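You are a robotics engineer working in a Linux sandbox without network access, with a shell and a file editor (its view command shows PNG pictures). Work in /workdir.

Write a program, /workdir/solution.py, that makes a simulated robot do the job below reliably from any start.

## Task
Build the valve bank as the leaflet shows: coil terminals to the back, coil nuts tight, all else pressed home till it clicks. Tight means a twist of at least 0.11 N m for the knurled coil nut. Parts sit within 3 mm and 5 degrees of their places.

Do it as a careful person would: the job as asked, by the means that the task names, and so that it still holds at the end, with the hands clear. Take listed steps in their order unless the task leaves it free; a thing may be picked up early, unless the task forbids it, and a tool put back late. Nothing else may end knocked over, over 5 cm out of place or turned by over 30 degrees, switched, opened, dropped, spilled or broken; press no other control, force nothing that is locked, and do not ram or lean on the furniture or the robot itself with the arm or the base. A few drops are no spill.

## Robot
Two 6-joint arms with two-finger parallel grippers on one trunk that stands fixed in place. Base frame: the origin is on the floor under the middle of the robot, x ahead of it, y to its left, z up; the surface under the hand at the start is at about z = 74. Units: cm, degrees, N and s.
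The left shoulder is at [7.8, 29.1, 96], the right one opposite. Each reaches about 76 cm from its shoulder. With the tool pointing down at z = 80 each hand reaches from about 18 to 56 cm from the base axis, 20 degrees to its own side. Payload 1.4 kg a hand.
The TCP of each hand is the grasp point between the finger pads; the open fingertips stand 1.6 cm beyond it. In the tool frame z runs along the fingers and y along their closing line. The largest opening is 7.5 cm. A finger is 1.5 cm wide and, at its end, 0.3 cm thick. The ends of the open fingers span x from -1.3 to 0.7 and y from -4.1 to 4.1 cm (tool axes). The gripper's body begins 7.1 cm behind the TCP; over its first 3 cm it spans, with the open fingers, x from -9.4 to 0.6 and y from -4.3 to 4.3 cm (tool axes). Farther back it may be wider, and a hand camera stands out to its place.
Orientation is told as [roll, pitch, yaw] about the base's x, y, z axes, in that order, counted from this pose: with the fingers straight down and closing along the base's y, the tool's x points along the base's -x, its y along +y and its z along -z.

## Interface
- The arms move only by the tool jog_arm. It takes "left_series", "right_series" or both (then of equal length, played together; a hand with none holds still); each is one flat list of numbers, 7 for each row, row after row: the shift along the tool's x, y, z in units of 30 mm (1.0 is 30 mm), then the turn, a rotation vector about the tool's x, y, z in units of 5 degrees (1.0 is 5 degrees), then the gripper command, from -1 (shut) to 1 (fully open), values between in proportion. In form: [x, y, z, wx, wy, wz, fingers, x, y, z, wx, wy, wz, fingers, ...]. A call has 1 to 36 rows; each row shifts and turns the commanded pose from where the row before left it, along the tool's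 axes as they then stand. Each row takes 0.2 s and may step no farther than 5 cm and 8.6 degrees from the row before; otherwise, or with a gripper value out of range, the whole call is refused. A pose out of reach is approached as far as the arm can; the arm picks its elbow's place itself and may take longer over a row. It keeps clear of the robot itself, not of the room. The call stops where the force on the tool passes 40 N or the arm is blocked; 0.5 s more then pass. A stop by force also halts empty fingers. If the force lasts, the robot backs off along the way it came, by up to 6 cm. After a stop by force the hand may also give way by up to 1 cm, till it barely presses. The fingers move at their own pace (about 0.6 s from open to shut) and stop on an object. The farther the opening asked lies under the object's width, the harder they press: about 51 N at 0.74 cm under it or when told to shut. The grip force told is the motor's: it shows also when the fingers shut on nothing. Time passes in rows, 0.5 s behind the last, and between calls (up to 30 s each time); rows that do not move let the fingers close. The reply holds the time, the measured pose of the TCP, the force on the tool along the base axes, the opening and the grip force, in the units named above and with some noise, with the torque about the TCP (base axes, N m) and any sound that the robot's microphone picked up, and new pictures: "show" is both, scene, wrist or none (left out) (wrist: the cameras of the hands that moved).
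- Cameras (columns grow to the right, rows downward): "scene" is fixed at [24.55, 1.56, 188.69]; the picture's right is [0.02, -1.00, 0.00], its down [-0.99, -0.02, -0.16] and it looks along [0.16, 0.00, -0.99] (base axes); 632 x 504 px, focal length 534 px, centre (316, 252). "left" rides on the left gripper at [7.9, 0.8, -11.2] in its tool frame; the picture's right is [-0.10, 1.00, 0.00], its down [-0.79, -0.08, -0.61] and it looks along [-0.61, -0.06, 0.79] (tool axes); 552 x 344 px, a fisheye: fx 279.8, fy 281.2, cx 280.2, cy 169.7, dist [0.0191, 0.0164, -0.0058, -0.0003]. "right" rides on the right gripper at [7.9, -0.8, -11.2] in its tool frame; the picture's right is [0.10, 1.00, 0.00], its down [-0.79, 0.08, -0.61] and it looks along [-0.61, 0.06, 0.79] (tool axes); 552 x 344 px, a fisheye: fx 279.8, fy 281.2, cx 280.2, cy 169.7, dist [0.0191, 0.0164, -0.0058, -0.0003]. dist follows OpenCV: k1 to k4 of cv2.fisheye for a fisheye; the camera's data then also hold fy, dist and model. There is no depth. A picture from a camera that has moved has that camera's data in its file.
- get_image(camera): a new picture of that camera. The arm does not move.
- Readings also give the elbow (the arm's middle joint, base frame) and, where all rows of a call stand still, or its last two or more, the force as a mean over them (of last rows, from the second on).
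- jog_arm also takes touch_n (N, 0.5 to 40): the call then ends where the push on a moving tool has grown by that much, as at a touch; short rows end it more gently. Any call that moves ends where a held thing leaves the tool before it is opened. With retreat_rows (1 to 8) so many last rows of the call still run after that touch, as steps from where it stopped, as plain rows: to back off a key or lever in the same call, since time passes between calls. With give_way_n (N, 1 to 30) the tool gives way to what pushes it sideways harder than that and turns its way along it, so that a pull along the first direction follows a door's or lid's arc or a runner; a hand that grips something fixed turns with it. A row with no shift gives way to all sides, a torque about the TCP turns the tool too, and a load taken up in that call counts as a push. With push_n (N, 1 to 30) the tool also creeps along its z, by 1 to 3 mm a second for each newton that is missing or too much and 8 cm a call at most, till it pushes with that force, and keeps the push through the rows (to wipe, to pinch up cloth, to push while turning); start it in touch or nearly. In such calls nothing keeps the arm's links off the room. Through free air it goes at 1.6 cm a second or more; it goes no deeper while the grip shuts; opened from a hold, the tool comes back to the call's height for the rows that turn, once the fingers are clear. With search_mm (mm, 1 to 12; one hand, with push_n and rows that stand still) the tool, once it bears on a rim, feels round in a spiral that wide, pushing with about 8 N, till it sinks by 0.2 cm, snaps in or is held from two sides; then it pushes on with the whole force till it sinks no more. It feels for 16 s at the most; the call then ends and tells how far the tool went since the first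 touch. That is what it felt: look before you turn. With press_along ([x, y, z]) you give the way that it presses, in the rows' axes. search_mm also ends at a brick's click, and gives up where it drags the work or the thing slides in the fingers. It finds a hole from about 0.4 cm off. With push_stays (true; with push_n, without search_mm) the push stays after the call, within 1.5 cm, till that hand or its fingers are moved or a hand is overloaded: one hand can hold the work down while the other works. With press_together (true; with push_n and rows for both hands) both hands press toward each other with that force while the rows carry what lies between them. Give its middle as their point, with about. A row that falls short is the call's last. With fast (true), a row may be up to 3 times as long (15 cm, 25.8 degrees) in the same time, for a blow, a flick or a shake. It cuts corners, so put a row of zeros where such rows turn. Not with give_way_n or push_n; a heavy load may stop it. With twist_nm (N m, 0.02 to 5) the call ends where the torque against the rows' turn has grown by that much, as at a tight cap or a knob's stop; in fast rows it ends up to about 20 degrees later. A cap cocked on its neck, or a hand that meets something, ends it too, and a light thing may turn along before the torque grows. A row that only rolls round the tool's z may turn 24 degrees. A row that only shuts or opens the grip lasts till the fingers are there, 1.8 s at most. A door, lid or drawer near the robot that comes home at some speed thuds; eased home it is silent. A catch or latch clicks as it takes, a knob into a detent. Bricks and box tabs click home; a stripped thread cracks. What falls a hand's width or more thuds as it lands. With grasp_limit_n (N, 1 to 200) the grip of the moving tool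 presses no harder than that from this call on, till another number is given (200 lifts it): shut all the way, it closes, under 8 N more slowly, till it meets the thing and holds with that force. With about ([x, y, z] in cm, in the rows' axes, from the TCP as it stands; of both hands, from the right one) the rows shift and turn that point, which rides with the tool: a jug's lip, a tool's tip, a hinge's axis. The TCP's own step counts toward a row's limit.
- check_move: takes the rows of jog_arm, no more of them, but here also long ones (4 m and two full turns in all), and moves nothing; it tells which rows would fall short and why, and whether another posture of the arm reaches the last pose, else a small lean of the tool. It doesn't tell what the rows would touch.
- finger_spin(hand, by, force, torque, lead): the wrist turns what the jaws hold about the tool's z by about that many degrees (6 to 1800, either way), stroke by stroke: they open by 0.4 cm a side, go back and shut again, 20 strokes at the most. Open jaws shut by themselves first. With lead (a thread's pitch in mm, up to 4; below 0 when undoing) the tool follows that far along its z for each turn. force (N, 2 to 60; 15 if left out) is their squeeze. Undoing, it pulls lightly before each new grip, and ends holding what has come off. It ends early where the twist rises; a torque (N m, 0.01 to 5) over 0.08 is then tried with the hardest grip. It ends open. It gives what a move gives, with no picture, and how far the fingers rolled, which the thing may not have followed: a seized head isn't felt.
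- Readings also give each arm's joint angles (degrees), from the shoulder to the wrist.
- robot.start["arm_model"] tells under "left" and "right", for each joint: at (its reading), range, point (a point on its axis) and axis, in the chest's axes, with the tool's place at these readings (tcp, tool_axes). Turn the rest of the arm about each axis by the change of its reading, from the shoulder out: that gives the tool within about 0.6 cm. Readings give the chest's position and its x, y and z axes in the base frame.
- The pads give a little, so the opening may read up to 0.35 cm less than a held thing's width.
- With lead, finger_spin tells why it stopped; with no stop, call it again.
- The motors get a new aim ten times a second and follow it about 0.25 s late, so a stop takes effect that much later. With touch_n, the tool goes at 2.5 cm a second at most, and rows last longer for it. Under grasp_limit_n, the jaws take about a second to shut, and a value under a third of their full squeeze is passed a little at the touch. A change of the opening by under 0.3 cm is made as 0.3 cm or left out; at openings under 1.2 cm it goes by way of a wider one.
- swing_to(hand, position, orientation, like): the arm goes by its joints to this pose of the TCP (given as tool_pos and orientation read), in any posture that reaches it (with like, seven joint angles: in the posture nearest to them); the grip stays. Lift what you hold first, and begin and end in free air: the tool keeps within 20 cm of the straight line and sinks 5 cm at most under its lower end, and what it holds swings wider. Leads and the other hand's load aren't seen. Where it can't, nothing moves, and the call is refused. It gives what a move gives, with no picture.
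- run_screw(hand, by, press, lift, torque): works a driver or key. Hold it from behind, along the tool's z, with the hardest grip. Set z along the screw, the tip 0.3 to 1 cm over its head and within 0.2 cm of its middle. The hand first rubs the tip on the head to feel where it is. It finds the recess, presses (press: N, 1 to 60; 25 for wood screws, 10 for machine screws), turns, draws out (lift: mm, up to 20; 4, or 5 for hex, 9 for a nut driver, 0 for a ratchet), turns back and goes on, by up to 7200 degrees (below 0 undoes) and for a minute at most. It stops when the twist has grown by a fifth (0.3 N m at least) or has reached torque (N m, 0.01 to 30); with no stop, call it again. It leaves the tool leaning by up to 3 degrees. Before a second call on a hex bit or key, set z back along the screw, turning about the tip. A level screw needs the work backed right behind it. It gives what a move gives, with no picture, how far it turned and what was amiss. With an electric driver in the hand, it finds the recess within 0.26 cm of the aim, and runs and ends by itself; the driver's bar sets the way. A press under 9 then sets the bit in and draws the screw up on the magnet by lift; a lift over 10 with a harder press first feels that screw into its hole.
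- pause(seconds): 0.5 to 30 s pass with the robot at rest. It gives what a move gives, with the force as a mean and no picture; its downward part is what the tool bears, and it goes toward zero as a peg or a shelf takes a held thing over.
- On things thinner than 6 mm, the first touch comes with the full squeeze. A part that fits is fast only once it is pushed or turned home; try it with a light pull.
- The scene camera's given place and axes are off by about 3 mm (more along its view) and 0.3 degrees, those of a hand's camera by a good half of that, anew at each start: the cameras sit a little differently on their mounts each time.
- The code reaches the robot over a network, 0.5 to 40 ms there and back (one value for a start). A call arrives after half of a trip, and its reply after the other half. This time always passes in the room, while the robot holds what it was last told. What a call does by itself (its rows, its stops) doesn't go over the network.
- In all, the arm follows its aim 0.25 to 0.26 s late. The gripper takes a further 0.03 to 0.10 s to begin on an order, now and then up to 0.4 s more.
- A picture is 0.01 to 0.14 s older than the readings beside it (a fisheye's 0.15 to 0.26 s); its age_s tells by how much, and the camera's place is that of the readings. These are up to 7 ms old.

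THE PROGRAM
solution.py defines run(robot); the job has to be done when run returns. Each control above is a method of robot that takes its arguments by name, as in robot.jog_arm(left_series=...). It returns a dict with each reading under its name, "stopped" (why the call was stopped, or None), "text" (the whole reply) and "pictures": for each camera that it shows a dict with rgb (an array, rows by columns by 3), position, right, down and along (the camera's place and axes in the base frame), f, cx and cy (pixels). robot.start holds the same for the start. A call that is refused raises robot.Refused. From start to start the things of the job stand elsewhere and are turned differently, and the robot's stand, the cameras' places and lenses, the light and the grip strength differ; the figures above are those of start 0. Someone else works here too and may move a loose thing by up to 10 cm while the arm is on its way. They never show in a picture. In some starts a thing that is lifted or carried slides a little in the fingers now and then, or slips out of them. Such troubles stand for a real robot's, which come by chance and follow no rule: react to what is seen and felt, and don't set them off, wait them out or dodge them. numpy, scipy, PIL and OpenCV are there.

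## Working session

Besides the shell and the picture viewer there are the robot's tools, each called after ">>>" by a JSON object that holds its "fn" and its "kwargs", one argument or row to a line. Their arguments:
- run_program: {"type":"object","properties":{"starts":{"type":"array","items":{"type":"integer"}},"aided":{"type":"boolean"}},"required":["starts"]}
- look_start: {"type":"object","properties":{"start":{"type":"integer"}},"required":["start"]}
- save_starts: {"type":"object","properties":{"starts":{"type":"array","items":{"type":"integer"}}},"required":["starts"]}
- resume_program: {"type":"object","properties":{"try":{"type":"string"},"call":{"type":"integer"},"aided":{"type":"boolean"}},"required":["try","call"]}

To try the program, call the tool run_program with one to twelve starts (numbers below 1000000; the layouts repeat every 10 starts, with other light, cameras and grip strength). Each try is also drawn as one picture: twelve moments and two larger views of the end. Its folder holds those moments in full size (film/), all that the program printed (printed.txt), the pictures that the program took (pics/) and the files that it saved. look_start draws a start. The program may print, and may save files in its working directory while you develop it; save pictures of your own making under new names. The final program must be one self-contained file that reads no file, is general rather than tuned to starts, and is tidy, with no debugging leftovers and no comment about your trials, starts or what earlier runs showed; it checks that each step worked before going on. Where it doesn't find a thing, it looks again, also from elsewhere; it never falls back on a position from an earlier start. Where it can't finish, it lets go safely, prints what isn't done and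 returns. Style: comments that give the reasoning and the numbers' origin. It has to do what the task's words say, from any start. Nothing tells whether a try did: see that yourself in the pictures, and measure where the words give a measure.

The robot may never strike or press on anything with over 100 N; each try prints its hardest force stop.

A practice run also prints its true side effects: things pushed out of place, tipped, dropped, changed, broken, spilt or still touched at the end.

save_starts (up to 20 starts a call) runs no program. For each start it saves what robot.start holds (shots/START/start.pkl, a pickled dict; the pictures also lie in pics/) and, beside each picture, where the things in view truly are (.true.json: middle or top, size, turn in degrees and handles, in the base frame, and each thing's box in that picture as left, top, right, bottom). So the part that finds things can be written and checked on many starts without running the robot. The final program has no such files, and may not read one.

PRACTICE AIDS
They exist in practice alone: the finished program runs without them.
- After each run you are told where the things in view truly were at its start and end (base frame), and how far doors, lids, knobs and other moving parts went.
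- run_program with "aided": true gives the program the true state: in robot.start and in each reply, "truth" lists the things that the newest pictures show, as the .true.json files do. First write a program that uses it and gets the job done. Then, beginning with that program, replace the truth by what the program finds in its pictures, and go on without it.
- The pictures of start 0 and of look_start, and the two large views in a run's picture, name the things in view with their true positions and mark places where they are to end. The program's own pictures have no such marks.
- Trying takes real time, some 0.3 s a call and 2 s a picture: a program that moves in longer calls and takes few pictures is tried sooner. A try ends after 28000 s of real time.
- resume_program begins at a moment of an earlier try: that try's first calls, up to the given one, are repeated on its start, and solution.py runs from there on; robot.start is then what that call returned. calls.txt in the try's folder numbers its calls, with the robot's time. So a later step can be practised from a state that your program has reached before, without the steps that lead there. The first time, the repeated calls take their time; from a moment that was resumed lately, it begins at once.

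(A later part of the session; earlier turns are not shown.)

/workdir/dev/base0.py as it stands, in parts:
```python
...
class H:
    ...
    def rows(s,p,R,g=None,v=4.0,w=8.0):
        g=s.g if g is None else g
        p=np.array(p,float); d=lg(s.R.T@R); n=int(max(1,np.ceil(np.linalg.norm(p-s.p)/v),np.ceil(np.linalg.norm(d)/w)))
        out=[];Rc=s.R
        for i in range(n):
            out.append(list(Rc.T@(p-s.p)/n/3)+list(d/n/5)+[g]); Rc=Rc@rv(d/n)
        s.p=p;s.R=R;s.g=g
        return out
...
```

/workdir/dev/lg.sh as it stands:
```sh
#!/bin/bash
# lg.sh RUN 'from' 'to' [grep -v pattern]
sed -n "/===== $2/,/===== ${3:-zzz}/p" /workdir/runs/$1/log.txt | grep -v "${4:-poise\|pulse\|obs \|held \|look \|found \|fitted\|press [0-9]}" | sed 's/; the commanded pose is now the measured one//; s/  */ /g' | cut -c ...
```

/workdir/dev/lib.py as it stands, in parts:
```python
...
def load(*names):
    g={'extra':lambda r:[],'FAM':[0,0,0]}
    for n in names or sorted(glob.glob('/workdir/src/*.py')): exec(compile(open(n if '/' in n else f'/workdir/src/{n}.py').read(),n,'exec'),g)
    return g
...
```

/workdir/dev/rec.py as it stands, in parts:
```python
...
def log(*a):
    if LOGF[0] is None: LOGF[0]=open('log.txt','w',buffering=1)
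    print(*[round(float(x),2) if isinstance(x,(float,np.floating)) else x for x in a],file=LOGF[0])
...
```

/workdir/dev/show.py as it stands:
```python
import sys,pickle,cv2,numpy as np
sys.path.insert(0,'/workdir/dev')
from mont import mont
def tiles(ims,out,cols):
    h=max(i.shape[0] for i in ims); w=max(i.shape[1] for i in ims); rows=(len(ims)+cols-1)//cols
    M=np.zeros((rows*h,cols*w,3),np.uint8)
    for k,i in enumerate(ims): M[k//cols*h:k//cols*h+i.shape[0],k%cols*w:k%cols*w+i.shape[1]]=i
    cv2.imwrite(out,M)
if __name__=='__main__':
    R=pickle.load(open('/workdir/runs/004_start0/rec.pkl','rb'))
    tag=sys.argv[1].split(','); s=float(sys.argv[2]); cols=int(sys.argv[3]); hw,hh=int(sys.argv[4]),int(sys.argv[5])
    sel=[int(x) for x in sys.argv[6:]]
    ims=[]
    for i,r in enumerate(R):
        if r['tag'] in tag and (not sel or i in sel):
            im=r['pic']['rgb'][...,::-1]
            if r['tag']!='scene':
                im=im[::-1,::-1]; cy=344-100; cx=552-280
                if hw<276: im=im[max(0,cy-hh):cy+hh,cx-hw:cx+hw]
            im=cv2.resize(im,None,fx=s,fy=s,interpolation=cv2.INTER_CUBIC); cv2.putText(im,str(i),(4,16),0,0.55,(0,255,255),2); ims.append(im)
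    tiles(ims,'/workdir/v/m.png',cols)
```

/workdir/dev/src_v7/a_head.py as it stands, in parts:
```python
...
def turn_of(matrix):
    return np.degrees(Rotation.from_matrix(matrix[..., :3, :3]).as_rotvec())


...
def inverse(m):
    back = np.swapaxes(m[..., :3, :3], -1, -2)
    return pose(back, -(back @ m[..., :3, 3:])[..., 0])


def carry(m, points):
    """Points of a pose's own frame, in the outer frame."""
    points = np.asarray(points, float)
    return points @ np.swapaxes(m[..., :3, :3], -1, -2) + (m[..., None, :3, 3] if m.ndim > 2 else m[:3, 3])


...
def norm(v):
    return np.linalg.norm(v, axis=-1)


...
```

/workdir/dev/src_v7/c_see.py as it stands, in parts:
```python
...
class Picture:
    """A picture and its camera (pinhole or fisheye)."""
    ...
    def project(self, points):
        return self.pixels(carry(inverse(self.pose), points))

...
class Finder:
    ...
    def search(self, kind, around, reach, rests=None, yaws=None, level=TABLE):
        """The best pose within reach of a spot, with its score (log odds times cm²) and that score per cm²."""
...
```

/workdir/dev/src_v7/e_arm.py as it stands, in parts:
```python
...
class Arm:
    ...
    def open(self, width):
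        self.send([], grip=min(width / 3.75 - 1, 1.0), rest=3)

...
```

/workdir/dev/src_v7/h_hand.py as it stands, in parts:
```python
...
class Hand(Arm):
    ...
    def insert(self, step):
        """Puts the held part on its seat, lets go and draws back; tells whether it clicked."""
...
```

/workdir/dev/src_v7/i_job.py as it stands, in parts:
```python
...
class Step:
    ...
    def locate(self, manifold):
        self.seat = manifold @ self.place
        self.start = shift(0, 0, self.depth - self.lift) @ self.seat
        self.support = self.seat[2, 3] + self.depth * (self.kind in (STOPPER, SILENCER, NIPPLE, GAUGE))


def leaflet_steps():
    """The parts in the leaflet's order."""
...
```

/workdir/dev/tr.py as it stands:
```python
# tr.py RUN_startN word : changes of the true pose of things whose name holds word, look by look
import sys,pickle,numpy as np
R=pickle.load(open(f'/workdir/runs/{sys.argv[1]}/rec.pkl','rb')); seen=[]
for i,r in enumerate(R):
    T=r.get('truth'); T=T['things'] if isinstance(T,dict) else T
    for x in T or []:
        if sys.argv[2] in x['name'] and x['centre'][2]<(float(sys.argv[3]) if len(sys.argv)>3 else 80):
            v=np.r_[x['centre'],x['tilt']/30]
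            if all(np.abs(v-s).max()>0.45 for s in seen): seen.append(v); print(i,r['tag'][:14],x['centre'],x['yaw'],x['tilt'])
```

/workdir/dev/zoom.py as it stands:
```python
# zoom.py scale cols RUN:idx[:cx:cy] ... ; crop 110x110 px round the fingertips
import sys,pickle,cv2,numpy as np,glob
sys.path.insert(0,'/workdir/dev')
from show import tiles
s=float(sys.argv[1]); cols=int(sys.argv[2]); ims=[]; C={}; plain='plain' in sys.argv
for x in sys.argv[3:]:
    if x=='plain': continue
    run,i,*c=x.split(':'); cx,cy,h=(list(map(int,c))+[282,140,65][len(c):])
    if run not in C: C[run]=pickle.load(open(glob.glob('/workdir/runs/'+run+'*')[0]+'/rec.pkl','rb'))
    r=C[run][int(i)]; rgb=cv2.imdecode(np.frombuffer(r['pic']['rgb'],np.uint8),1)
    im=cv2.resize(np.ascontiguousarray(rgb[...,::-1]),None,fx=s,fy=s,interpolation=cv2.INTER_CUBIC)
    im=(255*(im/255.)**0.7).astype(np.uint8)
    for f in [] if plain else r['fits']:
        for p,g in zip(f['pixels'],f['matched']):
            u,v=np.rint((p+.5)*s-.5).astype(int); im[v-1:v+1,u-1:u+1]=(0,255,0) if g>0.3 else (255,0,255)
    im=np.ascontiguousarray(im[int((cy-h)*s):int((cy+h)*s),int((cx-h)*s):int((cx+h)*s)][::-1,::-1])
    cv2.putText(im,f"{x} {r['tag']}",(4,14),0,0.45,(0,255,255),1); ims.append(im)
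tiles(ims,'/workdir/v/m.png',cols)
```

View /workdir/v/m.png

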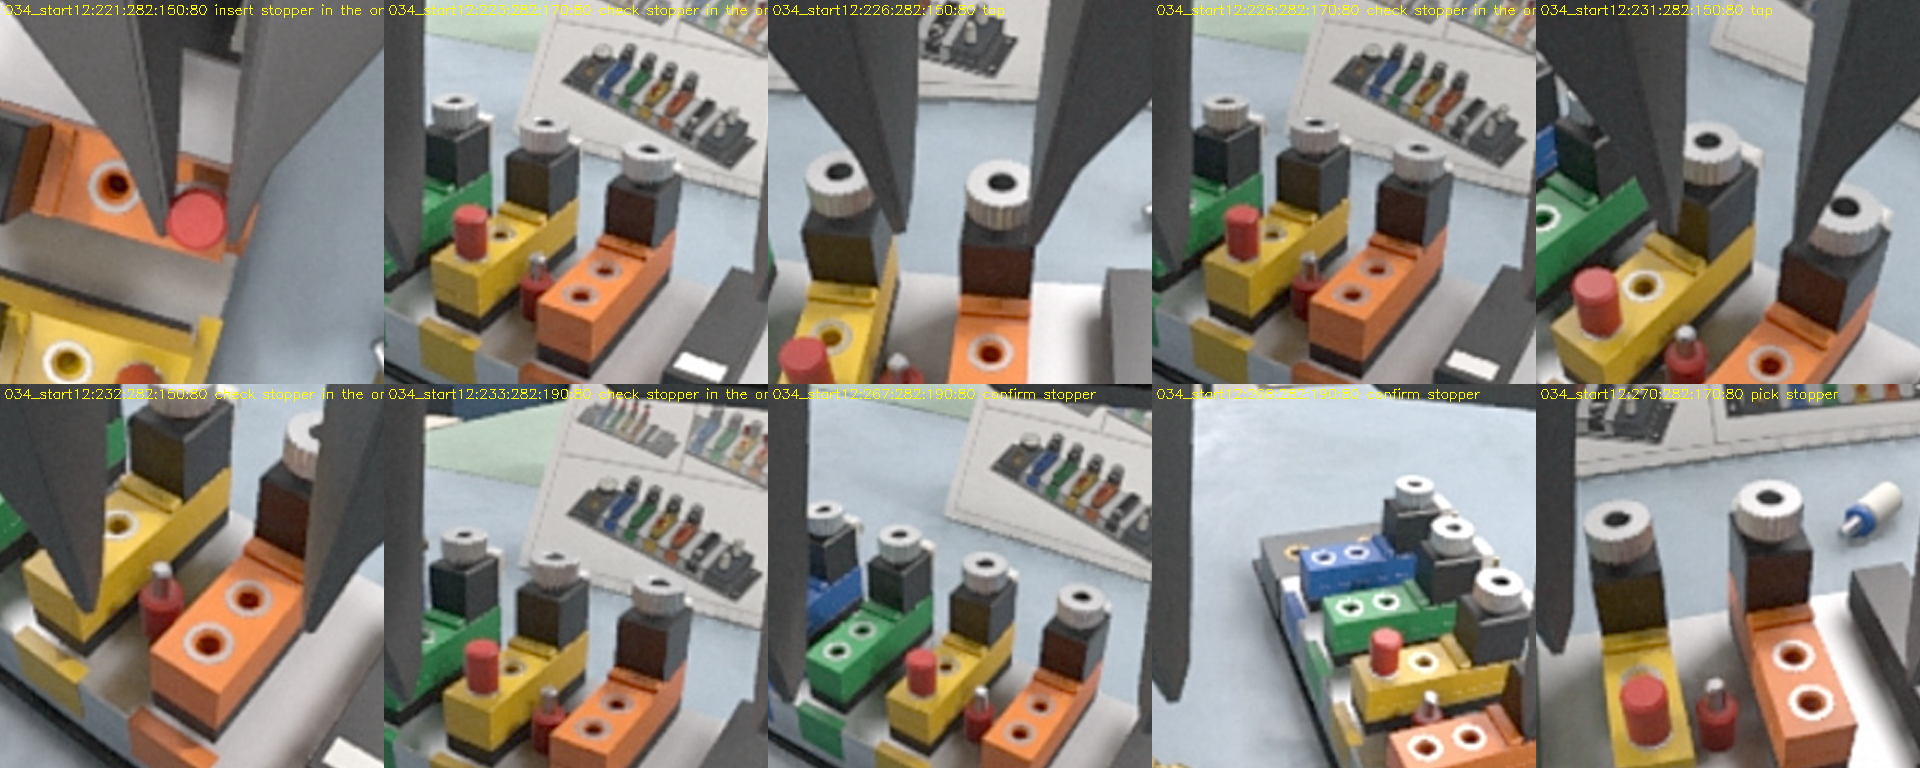

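```bash
cd /workdir; W=130 dev/lg.sh 034_start34 'nut on the orange' 'stopper in the y' 'rest \|poise\|pulse\|obs \|lower\|later\|press \|held \|fitted\|check\|found rack\|found sil\|found nip\|found gauge\|found stop\|hunt \|touch' | head -64; python3 dev/tr.py 034_start34 nut | tail -14 | cut -c1-170
```

```text
===== nut on the orange valve 2305.3 3094.8 1897
 pick nut L [63.35 42.18 75. ] lean 50.0 yaw -0.06 w 2.05 $ 2.48 28.15 False False
 look 223 pick nut 3116.5
 look 224 confirm nut 3123.5
 look 225 confirm nut 3129.0
 look 226 confirm nut 3136.8
 confirm nut [63.35 42.18 75. ] False
SNAG nut on the orange valve Snag('the part is not where it was') ['<lambda>', 'place', 'fetch', 'approach']
 look 227 survey
 found nut [ 27.31 -50.56 74.61] 0.5 0
 look 228 confirm nut 3158.1
 find nut [-0.61 -0.15 -0. ] 0
 confirm nut [ 27.47 -50.56 74.61] True
== hard nut [ 27.47 -50.56 74.61] 40.0 inf None
== blocker nipple [ 28.38 -51.14 74.87] 1.2
 pick nipple R [ 28.38 -51.14 74.87] lean 10.0 yaw 15.61 w 5.02 $ 1.0 32.13 False False
 look 229 pick nipple 3179.1
 find nipple [ 0. -0.26 -0. ] 0
 pick nipple R [ 28.47 -51.29 74.87] lean 10.0 yaw 20.59 w 5.02 $ 1.0 32.13 False False
 look 230 pick nipple 3183.1
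 grasp nipple width 4.88 5.02 59.3 [-0.15 0.2 0.01 -1.04 0.24 -0.74]
 look 231 pick nipple 3192.1
 look 232 put 3202.6
 pick nut R [ 27.47 -50.56 74.61] lean 10.0 yaw 7.13 w 2.05 $ 0.0 2.2 True False
 look 233 pick nut 3217.7
 look 234 confirm nut 3224.1
 look 235 confirm nut 3230.6
 look 236 confirm nut 3239.8
 confirm nut [ 27.47 -50.56 74.61] False
SNAG nut on the orange valve Snag('the part is not where it was') ['<lambda>', 'place', 'fetch', 'approach']
 look 237 survey
 found nut [41.96 -5.97 81.3 ] 0.76 1
 pick nut R [41.81 -5.87 81.3 ] lean -19.29 yaw -30.06 w 2.05 $ 3.72 10.21 True False
 look 238 pick nut 3259.3
 find nut [ 1.99 1.84 -0. ] 1
 pick nut R [42.04 -6.18 81.3 ] lean -19.29 yaw -32.59 w 2.05 $ 3.72 10.21 True False
 look 239 pick nut 3263.9
 grasp nut width 0.0 2.05 45.4 [-0. -0.08 0.22 0.16 -0.14 -0.11]
SNAG nut on the orange valve Snag('the fingers missed the part') ['<lambda>', 'place', 'fetch', 'grasp']
 look 240 survey
 found nut [42.07 -6.25 81.3 ] kept 1
 pick nut R [42.07 -6.25 81.3 ] lean -19.29 yaw -32.9 w 2.05 $ 3.72 10.21 True False
 look 241 pick nut 3293.5
 find nut [1.99 1.99 0. ] 1
 look 242 confirm nut 3300.1
 find nut [ 0. 0.61 -0. ] 0
 look 243 confirm nut 3306.1
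 find nut [-1.22 -1.53 0. ] 1
 look 244 confirm nut 3314.4
 find nut [ 1.84 -1.84 -0. ] 0
 confirm nut [42.07 -6.25 81.3 ] False
SNAG nut on the orange valve Snag('the part is not where it was') ['<lambda>', 'place', 'fetch', 'approach']
 look 245 survey
 found nut [41.96 -1.49 81.3 ] 0.9 1
 pick nut R [42.08 -1.53 81.3 ] lean 10.0 yaw -14.83 w 2.05 $ 0.0 30.35 False False
 look 246 pick nut 3339.9
 find nut [ 1.99 1.99 -0. ] 1
 look 247 confirm nut 3346.1
 find nut [ 0. 0.46 -0. ] 0
 confirm nut [41.87 -0.94 80.91] True
 pick nut R [41.87 -0.94 80.91] lean 10.0 yaw 90.99 w 2.05 $ 0.0 2.2 True False
 look 248 pick nut 3352.5
 find nut [0.31 1.84 0. ] 1
 pick nut R [42.54 0.99 81.3 ] lean 10.0 yaw 86.96 w 1.2 $ 0.0 33.06 False False
0 survey [69.8, -45.7, 74.6] -45.0 0
0 survey [40.4, -34.6, 74.6] -14.0 0
0 survey [62.8, -34.0, 74.6] -153.0 0
0 survey [39.2, -16.8, 74.6] 49.0 0
```

```bash
cd /workdir; cat dev/tr.py; grep -n "found nut\|hunted nut\|confirm nut \[\|===== nut\|grasp nut\|== adopt" runs/034_start34/log.txt | cut -c1-100 | head -60; python3 - <<'EOF'
import pickle
R=pickle.load(open('/workdir/runs/034_start34/rec.pkl','rb'))
last=None
for i,r in enumerate(R):
    T=r.get('truth'); T=T['things'] if isinstance(T,dict) else T
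    for x in T or []:
        if 'nut' in x['name'] and x['centre'][2]<83:
            key=(round(x['centre'][0]),round(x['centre'][1]))
            if key not in globals().setdefault('S',set()): S.add(key); print(i,r['tag'],x['centre'],x['tilt'])
EOF
```

```text
# tr.py RUN_startN word : changes of the true pose of things whose name holds word, look by look
import sys,pickle,numpy as np
R=pickle.load(open(f'/workdir/runs/{sys.argv[1]}/rec.pkl','rb')); seen=[]
for i,r in enumerate(R):
    T=r.get('truth'); T=T['things'] if isinstance(T,dict) else T
    for x in T or []:
        if sys.argv[2] in x['name'] and x['centre'][2]<(float(sys.argv[3]) if len(sys.argv)>3 else 80):
            v=np.r_[x['centre'],x['tilt']/30]
            if all(np.abs(v-s).max()>0.45 for s in seen): seen.append(v); print(i,r['tag'][:14],x['centre'],x['yaw'],x['tilt'])
15:   found nut [ 69.45 -44.71  74.61] 4.15 0
16:   found nut [ 62.25 -33.01  74.61] 3.79 0
17:   found nut [ 40.05 -33.61  74.61] 4.01 0
18:   found nut [62.3  -2.38 74.61] 2.2 0
117:   found nut [ 69.45 -44.71  74.61] 4.15 0
118:   found nut [ 62.25 -33.01  74.61] 3.79 0
119:   found nut [ 40.05 -33.61  74.61] 4.01 0
120:   found nut [64.51 41.26 75.  ] 0.4 1
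127:   confirm nut [63.35 42.18 75.  ] True
234:   found nut [ 69.45 -44.71  74.61] 4.35 0
235:   found nut [ 40.05 -33.61  74.61] 4.29 0
236:   found nut [ 62.25 -33.01  74.61] 3.98 0
237:   found nut [63.35 42.18 75.  ] kept 1
997:===== nut on the blue valve 1746.3 1800.1 1139
1019:    grasp nut width 1.96 2.05 58.7 [ 0.14 -0.09  0.33  0.09 -0.31 -0.02]
1245:   found nut [ 69.45 -44.71  74.61] 4.2 0
1246:   found nut [ 40.05 -33.61  74.61] 4.45 0
1247:   found nut [63.35 42.18 75.  ] kept 1
1330:===== nut on the green valve 2295.3 2179.2 1416
1350:    grasp nut width 1.96 2.05 59.1 [ 0.09  0.01  0.21 -0.3  -0.34 -0.37]
1571:===== nut on the yellow valve 2305.3 2683.5 1631
1599:    grasp nut width 1.94 2.05 59.0 [-0.13  0.02  0.23 -0.59 -0.18 -0.27]
1858:===== nut on the orange valve 2305.3 3094.8 1897
1871:   confirm nut [63.35 42.18 75.  ] False
1881:   found nut [ 27.31 -50.56  74.61] 0.5 0
1889:   confirm nut [ 27.47 -50.56  74.61] True
1925:   confirm nut [ 27.47 -50.56  74.61] False
1935:   found nut [41.96 -5.97 81.3 ] 0.76 1
1952:    grasp nut width 0.0 2.05 45.4 [-0.   -0.08  0.22  0.16 -0.14 -0.11]
1962:   found nut [42.07 -6.25 81.3 ] kept 1
1994:   confirm nut [42.07 -6.25 81.3 ] False
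2004:   found nut [41.96 -1.49 81.3 ] 0.9 1
2022:   confirm nut [41.87 -0.94 80.91] True
2041:    grasp nut width 0.0 1.2 45.5 [ 0.07 -0.15  0.03 -0.12  0.13 -0.82]
2051:   found nut [43.27  1.19 81.3 ] kept 1
2078:   confirm nut [42.99  1.09 81.3 ] True
2094:    grasp nut width 0.0 1.2 45.3 [-0.02  0.03  0.04 -1.38  1.73  0.05]
2104:   found nut [43.97  1.7  81.3 ] kept 1
2131:   confirm nut [43.97  1.7  81.3 ] False
2141:   found nut [42.12 -1.49 81.3 ] 0.88 1
2155:   confirm nut [41.79 -0.9  80.91] True
2167:   confirm nut [41.93 -0.65 80.91] True
2191:   confirm nut [42.15 -1.18 80.91] True
2207:   confirm nut [42.05 -0.75 80.91] True
2234:   confirm nut [42.21 -1.21 80.91] True
2251:   confirm nut [41.88 -0.83 80.91] True
2262:   found nut [41.88 -0.83 80.91] kept 0
2743:   confirm nut [42.15 -1.2  80.91] True
2755:   confirm nut [41.97 -0.79 80.91] True
2783:   confirm nut [42.15 -1.2  80.91] True
2810:   confirm nut [42.26 -1.27 80.91] True
2837:   confirm nut [42.31 -1.27 80.91] True
2866:   confirm nut [42.36 -1.27 80.91] True
2870:   found nut [42.36 -1.27 80.91] kept 0
2897:   confirm nut [42.36 -1.27 80.91] False
2903:   found nut [ 43.04 -14.15  78.5 ] 0.65 1
2934:   confirm nut [ 43.09 -14.15  78.5 ] False
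2959:== hunted nut [ 38.99 -15.65  75.  ] 1 0.8
2975:    grasp nut width 1.96 2.05 58.0 [ 0.29 -0.11  0.19  0.19 -0.66 -0.83]
0 survey [69.8, -45.7, 74.6] 0
0 survey [40.4, -34.6, 74.6] 0
0 survey [62.8, -34.0, 74.6] 0
0 survey [39.2, -16.8, 74.6] 0
177 pick nut [40.4, -34.5, 74.6] 0
```

```bash
cd /workdir; cat > dev/p2.py <<'EOF'
# sightings: best rest line and obs share, labelled by truth
import sys,glob,re,pickle,numpy as np
word,tw=sys.argv[1].split(':'); rows=[]
for run in sys.argv[2:]:
  for d in sorted(glob.glob('/workdir/runs/'+run+'*')):
    R=pickle.load(open(d+'/rec.pkl','rb')); txt=open(d+'/log.txt').read()
    for m in re.finditer(r'look (\d+) (pick|confirm) '+word+r'[^\n]*\n(.*?)(?=    look |\Z)',txt,re.S):
        r=R[int(m[1])]; body=m[3]
        rests=[tuple(map(float,l.split()[1:])) for l in body.split('\n') if l.strip().startswith('rest')]
        f=re.search(r'find \w+( valve)? \[.*?\] (\d)',body)
        if not f: continue
        b=[x for x in rests if x[0]==int(f[2])]
        obs=[float(x) for x in re.findall(r'share (\S+)',body[f.end():])]
        fits=[x for x in r['fits']]
        T=r.get('truth'); T=T['things'] if isinstance(T,dict) else T
        C=np.array([x['centre'] for x in T or [] if tw in x['name'] and x['centre'][2]<80]).reshape(-1,3)
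        if not fits or not b: continue
        # where the last fit's pixels lie vs. the true parts
        import solution as S
        P=S.Picture({**r['pic'],'rgb':None},r['pose']); px=fits[-1]['pixels'].mean(0)
        dist=min([np.linalg.norm(P.project(c)-px)*np.linalg.norm(c-r['pose'][:3,3])/280 for c in C],default=9)
        rows.append((dist<2.2,d[-11:],m[1],m[2],b[0],obs[:2],round(dist,1)))
T=[r for r in rows if r[0]]; F=[r for r in rows if not r[0]]
for k,n in ((2,'match'),(3,'share')): print('true',len(T),n,np.percentile([r[4][k] for r in T],[0,2,5,10,25,50]).round(2))
print('true obs',np.percentile([r[5][0] for r in T if r[5]],[0,2,5,10,25,50]).round(2))
print('weak true',[(r[1][-2:],r[2],r[4][0],r[4][2],r[5][:1]) for r in T if r[4][2]<1.0 or r[5] and r[5][0]<0.5][:25])
print('false',[(r[1][-2:],r[2],int(r[4][0]),r[4][2],r[5][0]) for r in F if r[5] and r[5][0]>0.37])
EOF
PYTHONPATH=. python3 dev/p2.py nut:nut 034_ 033_ 029_ | fold -w 230;  PYTHONPATH=. python3 dev/p2.py stopper:stopper 034_ 029_ | fold -w 230
```

```text
Traceback (most recent call last):
  File "/workdir/dev/p2.py", line 19, in <module>
    import solution as S
  File "/workdir/solution.py", line 6, in <module>
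    import cv2
ModuleNotFoundError: No module named 'cv2'
Traceback (most recent call last):
  File "/workdir/dev/p2.py", line 19, in <module>
    import solution as S
  File "/workdir/solution.py", line 6, in <module>
    import cv2
ModuleNotFoundError: No module named 'cv2'
```

```bash
cd /workdir; sed -i 's/^word,tw=/sys.path.insert(0,"\/workdir"); word,tw=/' dev/p2.py; python3 dev/p2.py nut:nut 034_ 033_ 029_ | fold -w 230;  python3 dev/p2.py stopper:stopper 034_ 029_ | fold -w 230
```

```text
true 114 match [0.75 1.26 1.76 1.98 3.28 4.08]
true 114 share [0.17 0.25 0.3  0.32 0.53 0.68]
true obs [0.24 0.29 0.32 0.35 0.52 0.68]
weak true [('10', '173', 0.0, 5.07, [0.47]), ('12', '105', 0.0, 3.93, [0.34]), ('12', '107', 0.0, 3.27, [0.35]), ('28', '77', 1.0, 0.75, [0.43]), ('28', '239', 2.0, 1.23, [0.32]), ('28', '270', 1.0, 3.41, [0.38]), ('10', '163', 0.
0, 5.24, [0.43]), ('12', '106', 0.0, 3.75, [0.39]), ('13', '167', 0.0, 3.17, [0.46]), ('18', '184', 1.0, 2.68, [0.31]), ('18', '207', 1.0, 1.16, [0.39]), ('18', '208', 1.0, 2.73, [0.38]), ('18', '209', 1.0, 1.93, [0.36]), ('18', '
210', 1.0, 2.01, [0.31]), ('18', '211', 1.0, 2.15, [0.38]), ('18', '212', 1.0, 1.97, [0.33]), ('18', '213', 1.0, 1.86, [0.32]), ('18', '214', 1.0, 1.84, [0.24]), ('18', '215', 1.0, 1.62, [0.4]), ('18', '216', 1.0, 2.79, [0.28]), (
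'18', '217', 1.0, 1.83, [0.29]), ('18', '218', 1.0, 1.94, [0.34]), ('18', '219', 1.0, 2.06, [0.3]), ('18', '231', 1.0, 2.66, [0.38]), ('18', '235', 0.0, 4.46, [0.39])]
false [('34', '44', 1, 0.36, 0.45), ('34', '228', 0, 0.96, 0.41), ('34', '247', 0, 0.43, 0.38), ('34', '248', 1, 0.84, 0.43), ('34', '264', 0, 0.39, 0.4), ('34', '266', 0, 0.57, 0.46), ('34', '272', 0, 0.47, 0.43), ('34', '278', 0
, 0.41, 0.39), ('34', '340', 0, 0.49, 0.43)]
true 169 match [0.4  0.53 0.99 1.19 2.1  2.62]
true 169 share [0.21 0.25 0.32 0.4  0.49 0.71]
true obs [0.17 0.25 0.34 0.37 0.48 0.7 ]
weak true [('12', '267', 0.0, 0.81, [0.24]), ('12', '269', 0.0, 0.98, [0.5]), ('12', '270', 0.0, 1.06, [0.26]), ('12', '271', 0.0, 0.7, [0.3]), ('12', '273', 0.0, 1.01, [0.49]), ('12', '280', 0.0, 0.4, [0.19]), ('12', '294', 0.0, 
1.11, [0.44]), ('12', '300', 0.0, 1.36, [0.46]), ('12', '307', 0.0, 1.41, [0.37]), ('12', '308', 0.0, 0.49, [0.39]), ('12', '310', 0.0, 1.19, [0.34]), ('12', '311', 0.0, 0.51, [0.36]), ('12', '312', 0.0, 1.35, [0.46]), ('12', '313
', 0.0, 1.27, [0.38]), ('12', '319', 0.0, 1.08, [0.21]), ('12', '320', 0.0, 1.38, [0.45]), ('12', '372', 0.0, 0.72, [0.37]), ('12', '373', 0.0, 1.39, [0.45]), ('12', '374', 0.0, 1.19, [0.43]), ('12', '375', 0.0, 1.21, [0.26]), ('1
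2', '376', 0.0, 1.34, [0.41]), ('12', '377', 0.0, 1.44, [0.27]), ('12', '378', 0.0, 1.37, [0.37]), ('12', '379', 0.0, 0.42, [0.17]), ('12', '380', 0.0, 1.38, [0.46])]
false [('12', '421', 0, 0.93, 0.42), ('12', '422', 0, 0.95, 0.44), ('17', '371', 0, 1.69, 0.76), ('17', '374', 0, 1.56, 0.46), ('17', '375', 0, 1.72, 0.76)]
```

```bash
cd /workdir; cat > dev/p3.py <<'EOF'
import sys,glob,re,numpy as np,collections
D=collections.defaultdict(list)
for run in sys.argv[1:]:
  for d in sorted(glob.glob('/workdir/runs/'+run+'*')):
    txt=open(d+'/log.txt').read()
    for m in re.finditer(r'look (\d+) (pick|confirm) ([a-z ]+?) [\d.]+\n(.*?)(?=    look |\Z)',txt,re.S):
        body=m[4]; rests=[tuple(map(float,l.split()[1:])) for l in body.split('\n') if l.strip().startswith('rest')]
        f=re.search(r'find \w+( valve)? \[.*?\] (\d)',body)
        if not f: continue
        b=[x for x in rests if x[0]==int(f[2])]; obs=[float(x) for x in re.findall(r'share (\S+)',body[f.end():])]
        if b and obs and obs[0]>0.37: D[m[3].split()[-1],m[2]].append((b[0][2],obs[0],d[-11:].replace('start',''),m[1]))
for k,v in sorted(D.items()):
    v.sort(); print(k,len(v),np.percentile([x[0] for x in v],[5,10,25,50]).round(2),[x for x in v if x[0]<1.3][:7])
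EOF
python3 dev/p3.py 034_ 033_ 029_ | sed "s/'//g" | cut -c1-280
```

```text
(coil, confirm) 4 [1.67 1.78 2.09 2.71] []
(coil, pick) 99 [2.53 3.18 3.56 3.87] []
(gauge, confirm) 2 [2.84 2.84 2.86 2.88] []
(gauge, pick) 19 [1.44 2.15 2.5  2.62] []
(nipple, confirm) 2 [2.56 2.58 2.62 2.68] []
(nipple, pick) 33 [2.04 2.31 2.69 2.97] []
(nut, confirm) 26 [0.4  0.42 0.62 2.98] [(0.36, 0.45, 034_34, 44), (0.39, 0.4, 034_34, 264), (0.41, 0.39, 034_34, 278), (0.43, 0.38, 034_34, 247), (0.47, 0.43, 034_34, 272), (0.49, 0.43, 034_34, 340), (0.57, 0.46, 034_34, 266)]
(nut, pick) 83 [2.21 2.77 3.6  4.18] [(0.84, 0.43, 034_34, 248)]
(plate, confirm) 14 [1.55 1.89 2.62 2.86] []
(plate, pick) 29 [1.91 2.   2.52 3.03] []
(silencer, confirm) 15 [1.31 1.4  1.46 2.04] [(1.16, 0.68, 034_17, 9)]
(silencer, pick) 58 [1.5  1.76 2.38 2.92] [(0.82, 0.57, 034_13, 238), (1.1, 0.49, 029_13, 255), (1.16, 0.57, 034_13, 227)]
(stopper, confirm) 66 [0.99 1.26 1.52 2.53] [(0.49, 0.39, 034_12, 308), (0.93, 0.42, 034_12, 421), (0.95, 0.44, 034_12, 422), (0.98, 0.5, 034_12, 269), (1.01, 0.49, 034_12, 273), (1.14, 0.66, 034_12, 16), (1.25, 0.71, 029_12, 11)]
(stopper, pick) 89 [1.23 1.6  2.56 2.82] [(1.08, 0.38, 034_12, 381), (1.11, 0.44, 034_12, 294), (1.14, 0.46, 034_12, 391), (1.19, 0.43, 034_12, 374), (1.22, 0.41, 034_12, 387), (1.24, 0.48, 034_12, 390), (1.27, 0.38, 034_12, 313)]
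(valve, confirm) 27 [0.37 0.42 0.59 1.93] [(0.3, 0.38, 029_16, 73), (0.37, 0.47, 029_16, 276), (0.38, 0.48, 029_16, 273), (0.44, 0.38, 029_16, 77), (0.54, 0.42, 029_16, 79), (0.56, 0.39, 029_16, 94), (0.59, 0.38, 029_16, 70)]
(valve, pick) 149 [1.22 1.44 1.86 2.27] [(0.63, 0.9, 029_11, 48), (0.66, 0.42, 029_16, 271), (0.73, 0.48, 029_17, 40), (0.77, 0.9, 029_11, 57), (0.98, 0.54, 029_17, 37), (1.14, 0.88, 029_17, 43), (1.16, 0.81, 034_28, 117)]
```

```bash
cd /workdir; for w in silencer nipple gauge; do echo $w; python3 dev/p1.py $w 034_ 029_ | grep -v "^[^|]*| click" | sed 's/seen-moved \[[^]]*\]//; s/  */ /g' | cut -c1-260; python3 dev/p1.py $w 034_ 029_ | grep -c "^[^|]*| click"; done; W=150 dev/lg.sh 034_start16 'nipple' 'zzz' 'rest \|poise\|pulse\|lower\|later\|fitted\|check\|found\|hunt \|touch' | sed -n '18,52p'
```

```text
silencer
034_17 R 40 yaw 33 h-0.64 S | x [0.15, 0.16, 1.42] | click [0.19, -0.23, 0.01]
034_28 R -30 yaw 90 | in [0.14, 0.03, -0.25]
034_49 R -30 yaw 76 S | x [-0.06, 0.12, 1.42] S | x [-0.13, 0.01, 1.38] | click [0.26, 0.17, 0.09]
029_10 R -30 yaw 90 | in [0.28, -0.12, 0.22]
029_12 R -30 yaw -104 | in [0.35, 0.2, 0.15]
029_13 R -30 yaw 90 h0.17 | in [0.26, 0.17, 0.39]
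26
nipple
034_10 R -30 yaw -48 | in [-0.23, -0.01, 0.08]
034_12 R 35 yaw 7 SNAG
034_12 R -30 yaw 135 SNAG
034_12 R -30 yaw 144 | in [0.06, 0.13, 0.13]
034_13 R -30 yaw 60 | in [0.04, 0.1, 0.19]
034_16 R -30 yaw 120 S | x [0.08, 0.01, 1.42] h0.14 h-0.13 h0.16 S | x [-0.05, 0.01, 1.33] h0.16 S | x [0.28, -0.05, 1.41] h-0.23 h0.14 S | x [-0.09, -0.07, 1.48] S | x [0.37, -0.22, 1.32] SNAG
034_17 R -30 yaw -8 S | x [-0.0, 0.07, 1.47] S | x [-0.16, -0.02, 1.49] S | x [-0.01, 0.06, 1.3] S | in [-1.28, -0.86, 0.69]
034_17 R 40 yaw 2 SNAG
029_10 R -30 yaw -47 | in [-0.54, -0.1, 0.16]
029_11 R -30 yaw 104 | in [0.03, 0.14, 0.25]
029_12 R -30 yaw 122 | in [0.05, 0.13, 0.23]
029_13 R -30 yaw 89 h-0.14 | in [-0.04, 0.04, 0.16]
029_17 R -30 yaw -9 | in [-0.16, 0.01, 0.22]
029_19 R -30 yaw 91 | in [-0.07, 0.18, 0.2]
7
gauge
034_16 R -19 yaw 38 S | x [0.08, 0.18, 1.5] S | x [-0.09, 0.15, 1.48] S | x [0.12, -0.05, 1.37] S | x [-0.2, 0.07, 1.42] SNAG
15
 find nipple [0. 0. 0.] 0
 obs 1 2.6 reach 16 share 0.61 112 [ 0.09 -0.1 -0. 0.01 -0. -0.43]
 pick nipple R [ 36.25 -13.9 74.87] lean -30.0 yaw 119.57 w 1.74 $ 1.78 7.06 True False
 look 275 pick nipple 3368.7
 obs 1 2.6 reach 18 share 0.54 120 [-0.03 -0.02 -0. 0. -0. 0.37]
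 grasp nipple width 1.66 1.74 60.4 [ 0.09 0.09 0.08 0.92 -0.16 -0.33]
 look 276 pick nipple 3376.8
 held 0 0.0 0.42 161 [-0.03 0.09 -0. 0.03 0.02 0.21]
 look 277 insert nipple 3388.0
 obs 1 20.7 reach 9 share 0.71 684 [-0.12 0.12 0.04 0.06 0.22 -0.1 ]
 held 0 0.0 0.58 156 [-0.02 0. -0.11 0.32 0.66 0.03]
 look 278 insert nipple 3392.5
 obs 1 20.7 reach 5 share 0.74 732 [ 0.01 -0.04 0.01 0.01 0.06 -0.05]
 held 0 0.0 0.53 152 [-0.01 0.01 -0.12 0.21 0.26 0. ]
 look 279 insert nipple 3396.0
 obs 1 20.7 reach 5 share 0.73 729 [ 0.01 -0.03 -0.01 -0. 0.04 -0.02]
 held 0 0.0 0.56 160 [-0.01 0. 0.14 0.16 0.09 -0. ]
 entry 2 [0.06 0.17 0.53 1.52 0.97 0.51]
 press 4 [46.61 -0.73 77.56] [0.0, 0.4, 6.2] 1.64 
 press 8 [46.69 -0.7 77.55] [-0.3, -0.4, 10.4] 1.64 
 search [0.08 0.01 1.42] 3417.0
 pressed nipple False False [ 0.08 0.01 1.42 1.56 0.82 -15.03]
 look 280 insert nipple 3420.2
 obs 1 20.7 reach 7 share 0.76 649 [-0.04 0.06 0.01 -0.01 0.07 0.05]
 held 0 0.0 0.46 162 [ 0. 0. -0.13 -0.03 0.08 0. ]
 look 281 insert nipple 3427.7
 obs 1 20.7 reach 6 share 0.75 726 [-0.02 0.01 0.02 0.05 0.06 -0.11]
 held 0 0.0 0.6 152 [-0.01 0. 0.16 0.14 0.25 0. ]
 look 282 insert nipple 3431.2
 obs 1 20.7 reach 5 share 0.72 722 [ 0.01 -0.05 0.01 -0.02 0.03 -0.03]
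 held 0 0.0 0.55 160 [-0. 0.01 -0.1 0.08 0.09 0. ]
 entry 2 [0.03 0.36 0.74 2.06 1.56 1.43]
 press 4 [46.42 -0.56 77.48] [0.6, 0.4, 6.1] 1.64 
 press 8 [46.36 -0.4 77.48] [0.7, -0.6, 9.6] 1.64 
 search [-0.05 0.01 1.33] 3452.4
```

```bash
cd /workdir; grep -n "look .*insert nipple" runs/034_start17/log.txt | head -3; grep -n "look .*insert gauge" runs/034_start16/log.txt | head -3;  grep -n "look .*insert front sil\|look .*insert back sil" runs/034_start49/log.txt | head -3; R=034_start16; python3 dev/zoom.py 4 4 $R:279:282:135:55 $R:282:282:135:55 $R:276:282:135:55 $R:275:282:175:55
```

```text
3177:    look 414 insert nipple 5053.5
3193:    look 415 insert nipple 5061.8
3199:    look 416 insert nipple 5064.3
2271:    look 246 insert gauge 3030.2
2287:    look 247 insert gauge 3038.7
2298:    look 248 insert gauge 3044.6
2092:    look 227 insert back silencer 2907.2
2100:    look 228 insert back silencer 2912.2
2111:    look 229 insert back silencer 2936.6
```

View /workdir/v/m.png

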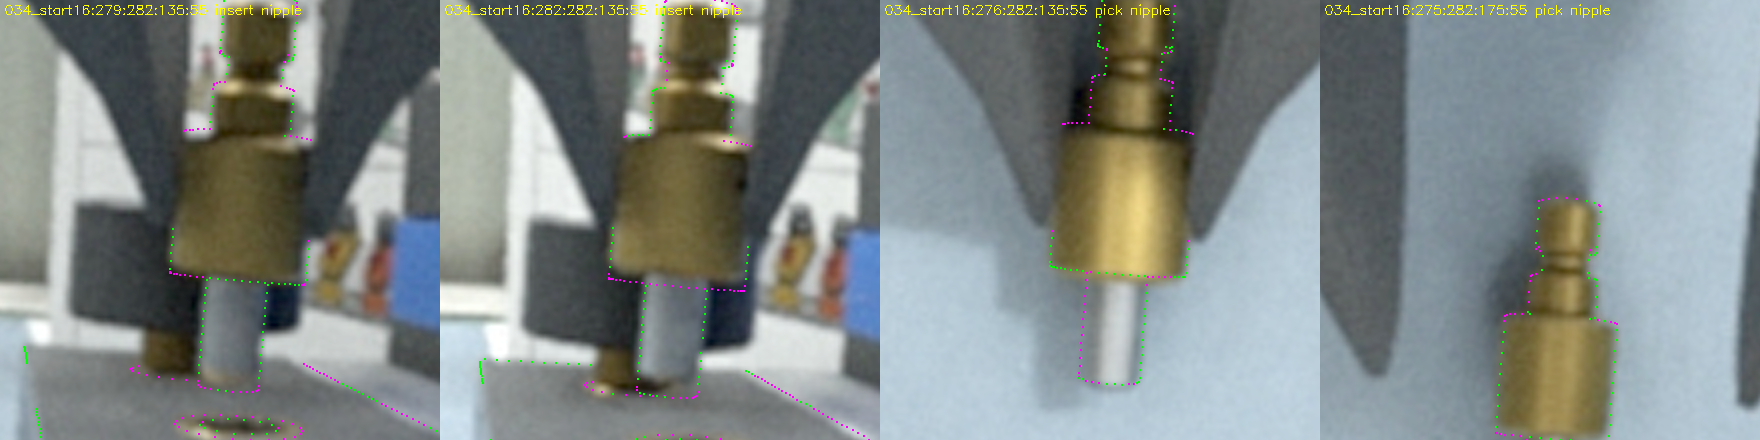

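```bash
cd /workdir; cat > dev/p4.py <<'EOF'
# true vs believed pose of a held part at insert looks (relative to its seat)
import sys,pickle,glob,numpy as np
sys.path.insert(0,'/workdir'); import solution as S
np.set_printoptions(precision=2,suppress=True)
run,tag,tw=sys.argv[1:4]; d='/workdir/runs/'+run
R=pickle.load(open(d+'/rec.pkl','rb')); M=pickle.load(open(d+'/map.pkl','rb'))[0][1]
st=[s for s in S.leaflet_steps() if s.name==tag][0]; st.locate(M)
def T(r):
    t=r.get('truth'); return (t['things'] if isinstance(t,dict) else t) or []
for i,r in enumerate(R):
    if r['tag']=='insert '+tag:
        x=[x for x in T(r) if tw in x['name'] and x['centre'][2]>77.5]
        v=[x for x in T(r) if 'blue bank' in x['name']]
        held=R[i+1]['held'] if R[i+1]['tag']==r['tag'] else r['held']
        b=S.carry(r['tool']@held,st.kind.solid.middle)-S.carry(st.seat,st.kind.solid.middle)
        print(i,'believed',b,'tilt',S.turn_of(r['tool']@held@S.inverse(st.seat))[:2]*0+(r['tool']@held)[:2,2]*57.3,'true',[(y['centre'],y['tilt']) for y in x],'blue',[y['centre'] for y in v],'lean',round(np.degrees(np.arcsin(-r['tool'][2,0]))),'yaw',round(np.degrees(np.arctan2(-r['tool'][0,1],r['tool'][1,1]))))
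EOF
python3 dev/p4.py 034_start16 gauge gauge;  R=034_start16; python3 dev/zoom.py 3 4 $R:244:282:175:75 $R:245:282:135:75 $R:248:282:135:75  $R:250:282:135:75
```

```text
246 believed [-0.03  0.57  2.88] tilt [-1.65 -1.62] true [([50.3, -1.5, 81.2], 2)] blue [[48.5, -7.5, 80.6]] lean 69 yaw -15
247 believed [0.16 0.13 1.88] tilt [-4.01  0.03] true [([50.3, -1.8, 80.1], 2)] blue [[48.5, -7.5, 80.6]] lean 70 yaw -15
248 believed [0.1  0.19 1.91] tilt [-1.81  0.1 ] true [([50.2, -1.7, 80.1], 5)] blue [[48.5, -7.5, 80.6]] lean 67 yaw -15
249 believed [-0.15 -0.11  3.21] tilt [-1.13  0.53] true [([50.0, -2.0, 81.4], 5)] blue [[48.5, -7.5, 80.6]] lean 67 yaw -16
250 believed [-0.13  0.15  1.56] tilt [-0.84  0.36] true [([50.0, -1.7, 79.8], 6)] blue [[48.5, -7.5, 80.6]] lean 66 yaw -15
251 believed [-0.14  0.05  3.41] tilt [-0.74  0.15] true [([50.0, -1.8, 81.6], 6)] blue [[48.5, -7.5, 80.6]] lean 66 yaw -15
252 believed [0.2  0.15 1.93] tilt [-1.03 -0.39] true [([50.5, -1.8, 80.2], 6)] blue [[48.5, -7.5, 80.6]] lean 66 yaw -15
253 believed [0.26 0.09 1.81] tilt [ 1.02 -0.9 ] true [([50.4, -1.7, 80.1], 6)] blue [[48.5, -7.5, 80.6]] lean 66 yaw -15
254 believed [-0.09 -0.23  2.91] tilt [0.79 0.34] true [([50.1, -2.1, 81.2], 7)] blue [[48.5, -7.5, 80.6]] lean 65 yaw -16
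255 believed [-0.06  0.21  1.9 ] tilt [ 0.6  -0.89] true [([50.1, -1.6, 80.1], 8)] blue [[48.5, -7.5, 80.6]] lean 64 yaw -15
256 believed [-0.1   0.24  1.8 ] tilt [ 1.84 -1.22] true [([50.1, -1.6, 80.1], 8)] blue [[48.5, -7.5, 80.6]] lean 64 yaw -15
257 believed [-0.21 -0.04  2.94] tilt [ 0.77 -0.36] true [([49.9, -1.9, 81.1], 8)] blue [[48.5, -7.5, 80.6]] lean 64 yaw -15
258 believed [0.21 0.26 1.72] tilt [ 4.9  -1.65] true [([50.6, -1.7, 80.1], 7)] blue [[48.5, -7.5, 80.6]] lean 65 yaw -15
259 believed [-15.62   1.09  -0.59] tilt [47.07 -0.69] true [([34.8, -1.0, 77.9], 57)] blue [[48.5, -7.5, 80.6]] lean 15 yaw -1
267 believed [ 0.37 -0.18  3.09] tilt [-2.04  0.3 ] true [([50.7, -2.2, 81.5], 3)] blue [[48.5, -7.5, 80.6]] lean 51 yaw -90
268 believed [ 0.06 -0.06  1.63] tilt [-1.09 -1.05] true [([50.6, -1.9, 80.1], 1)] blue [[48.5, -7.5, 80.6]] lean 50 yaw -89
```

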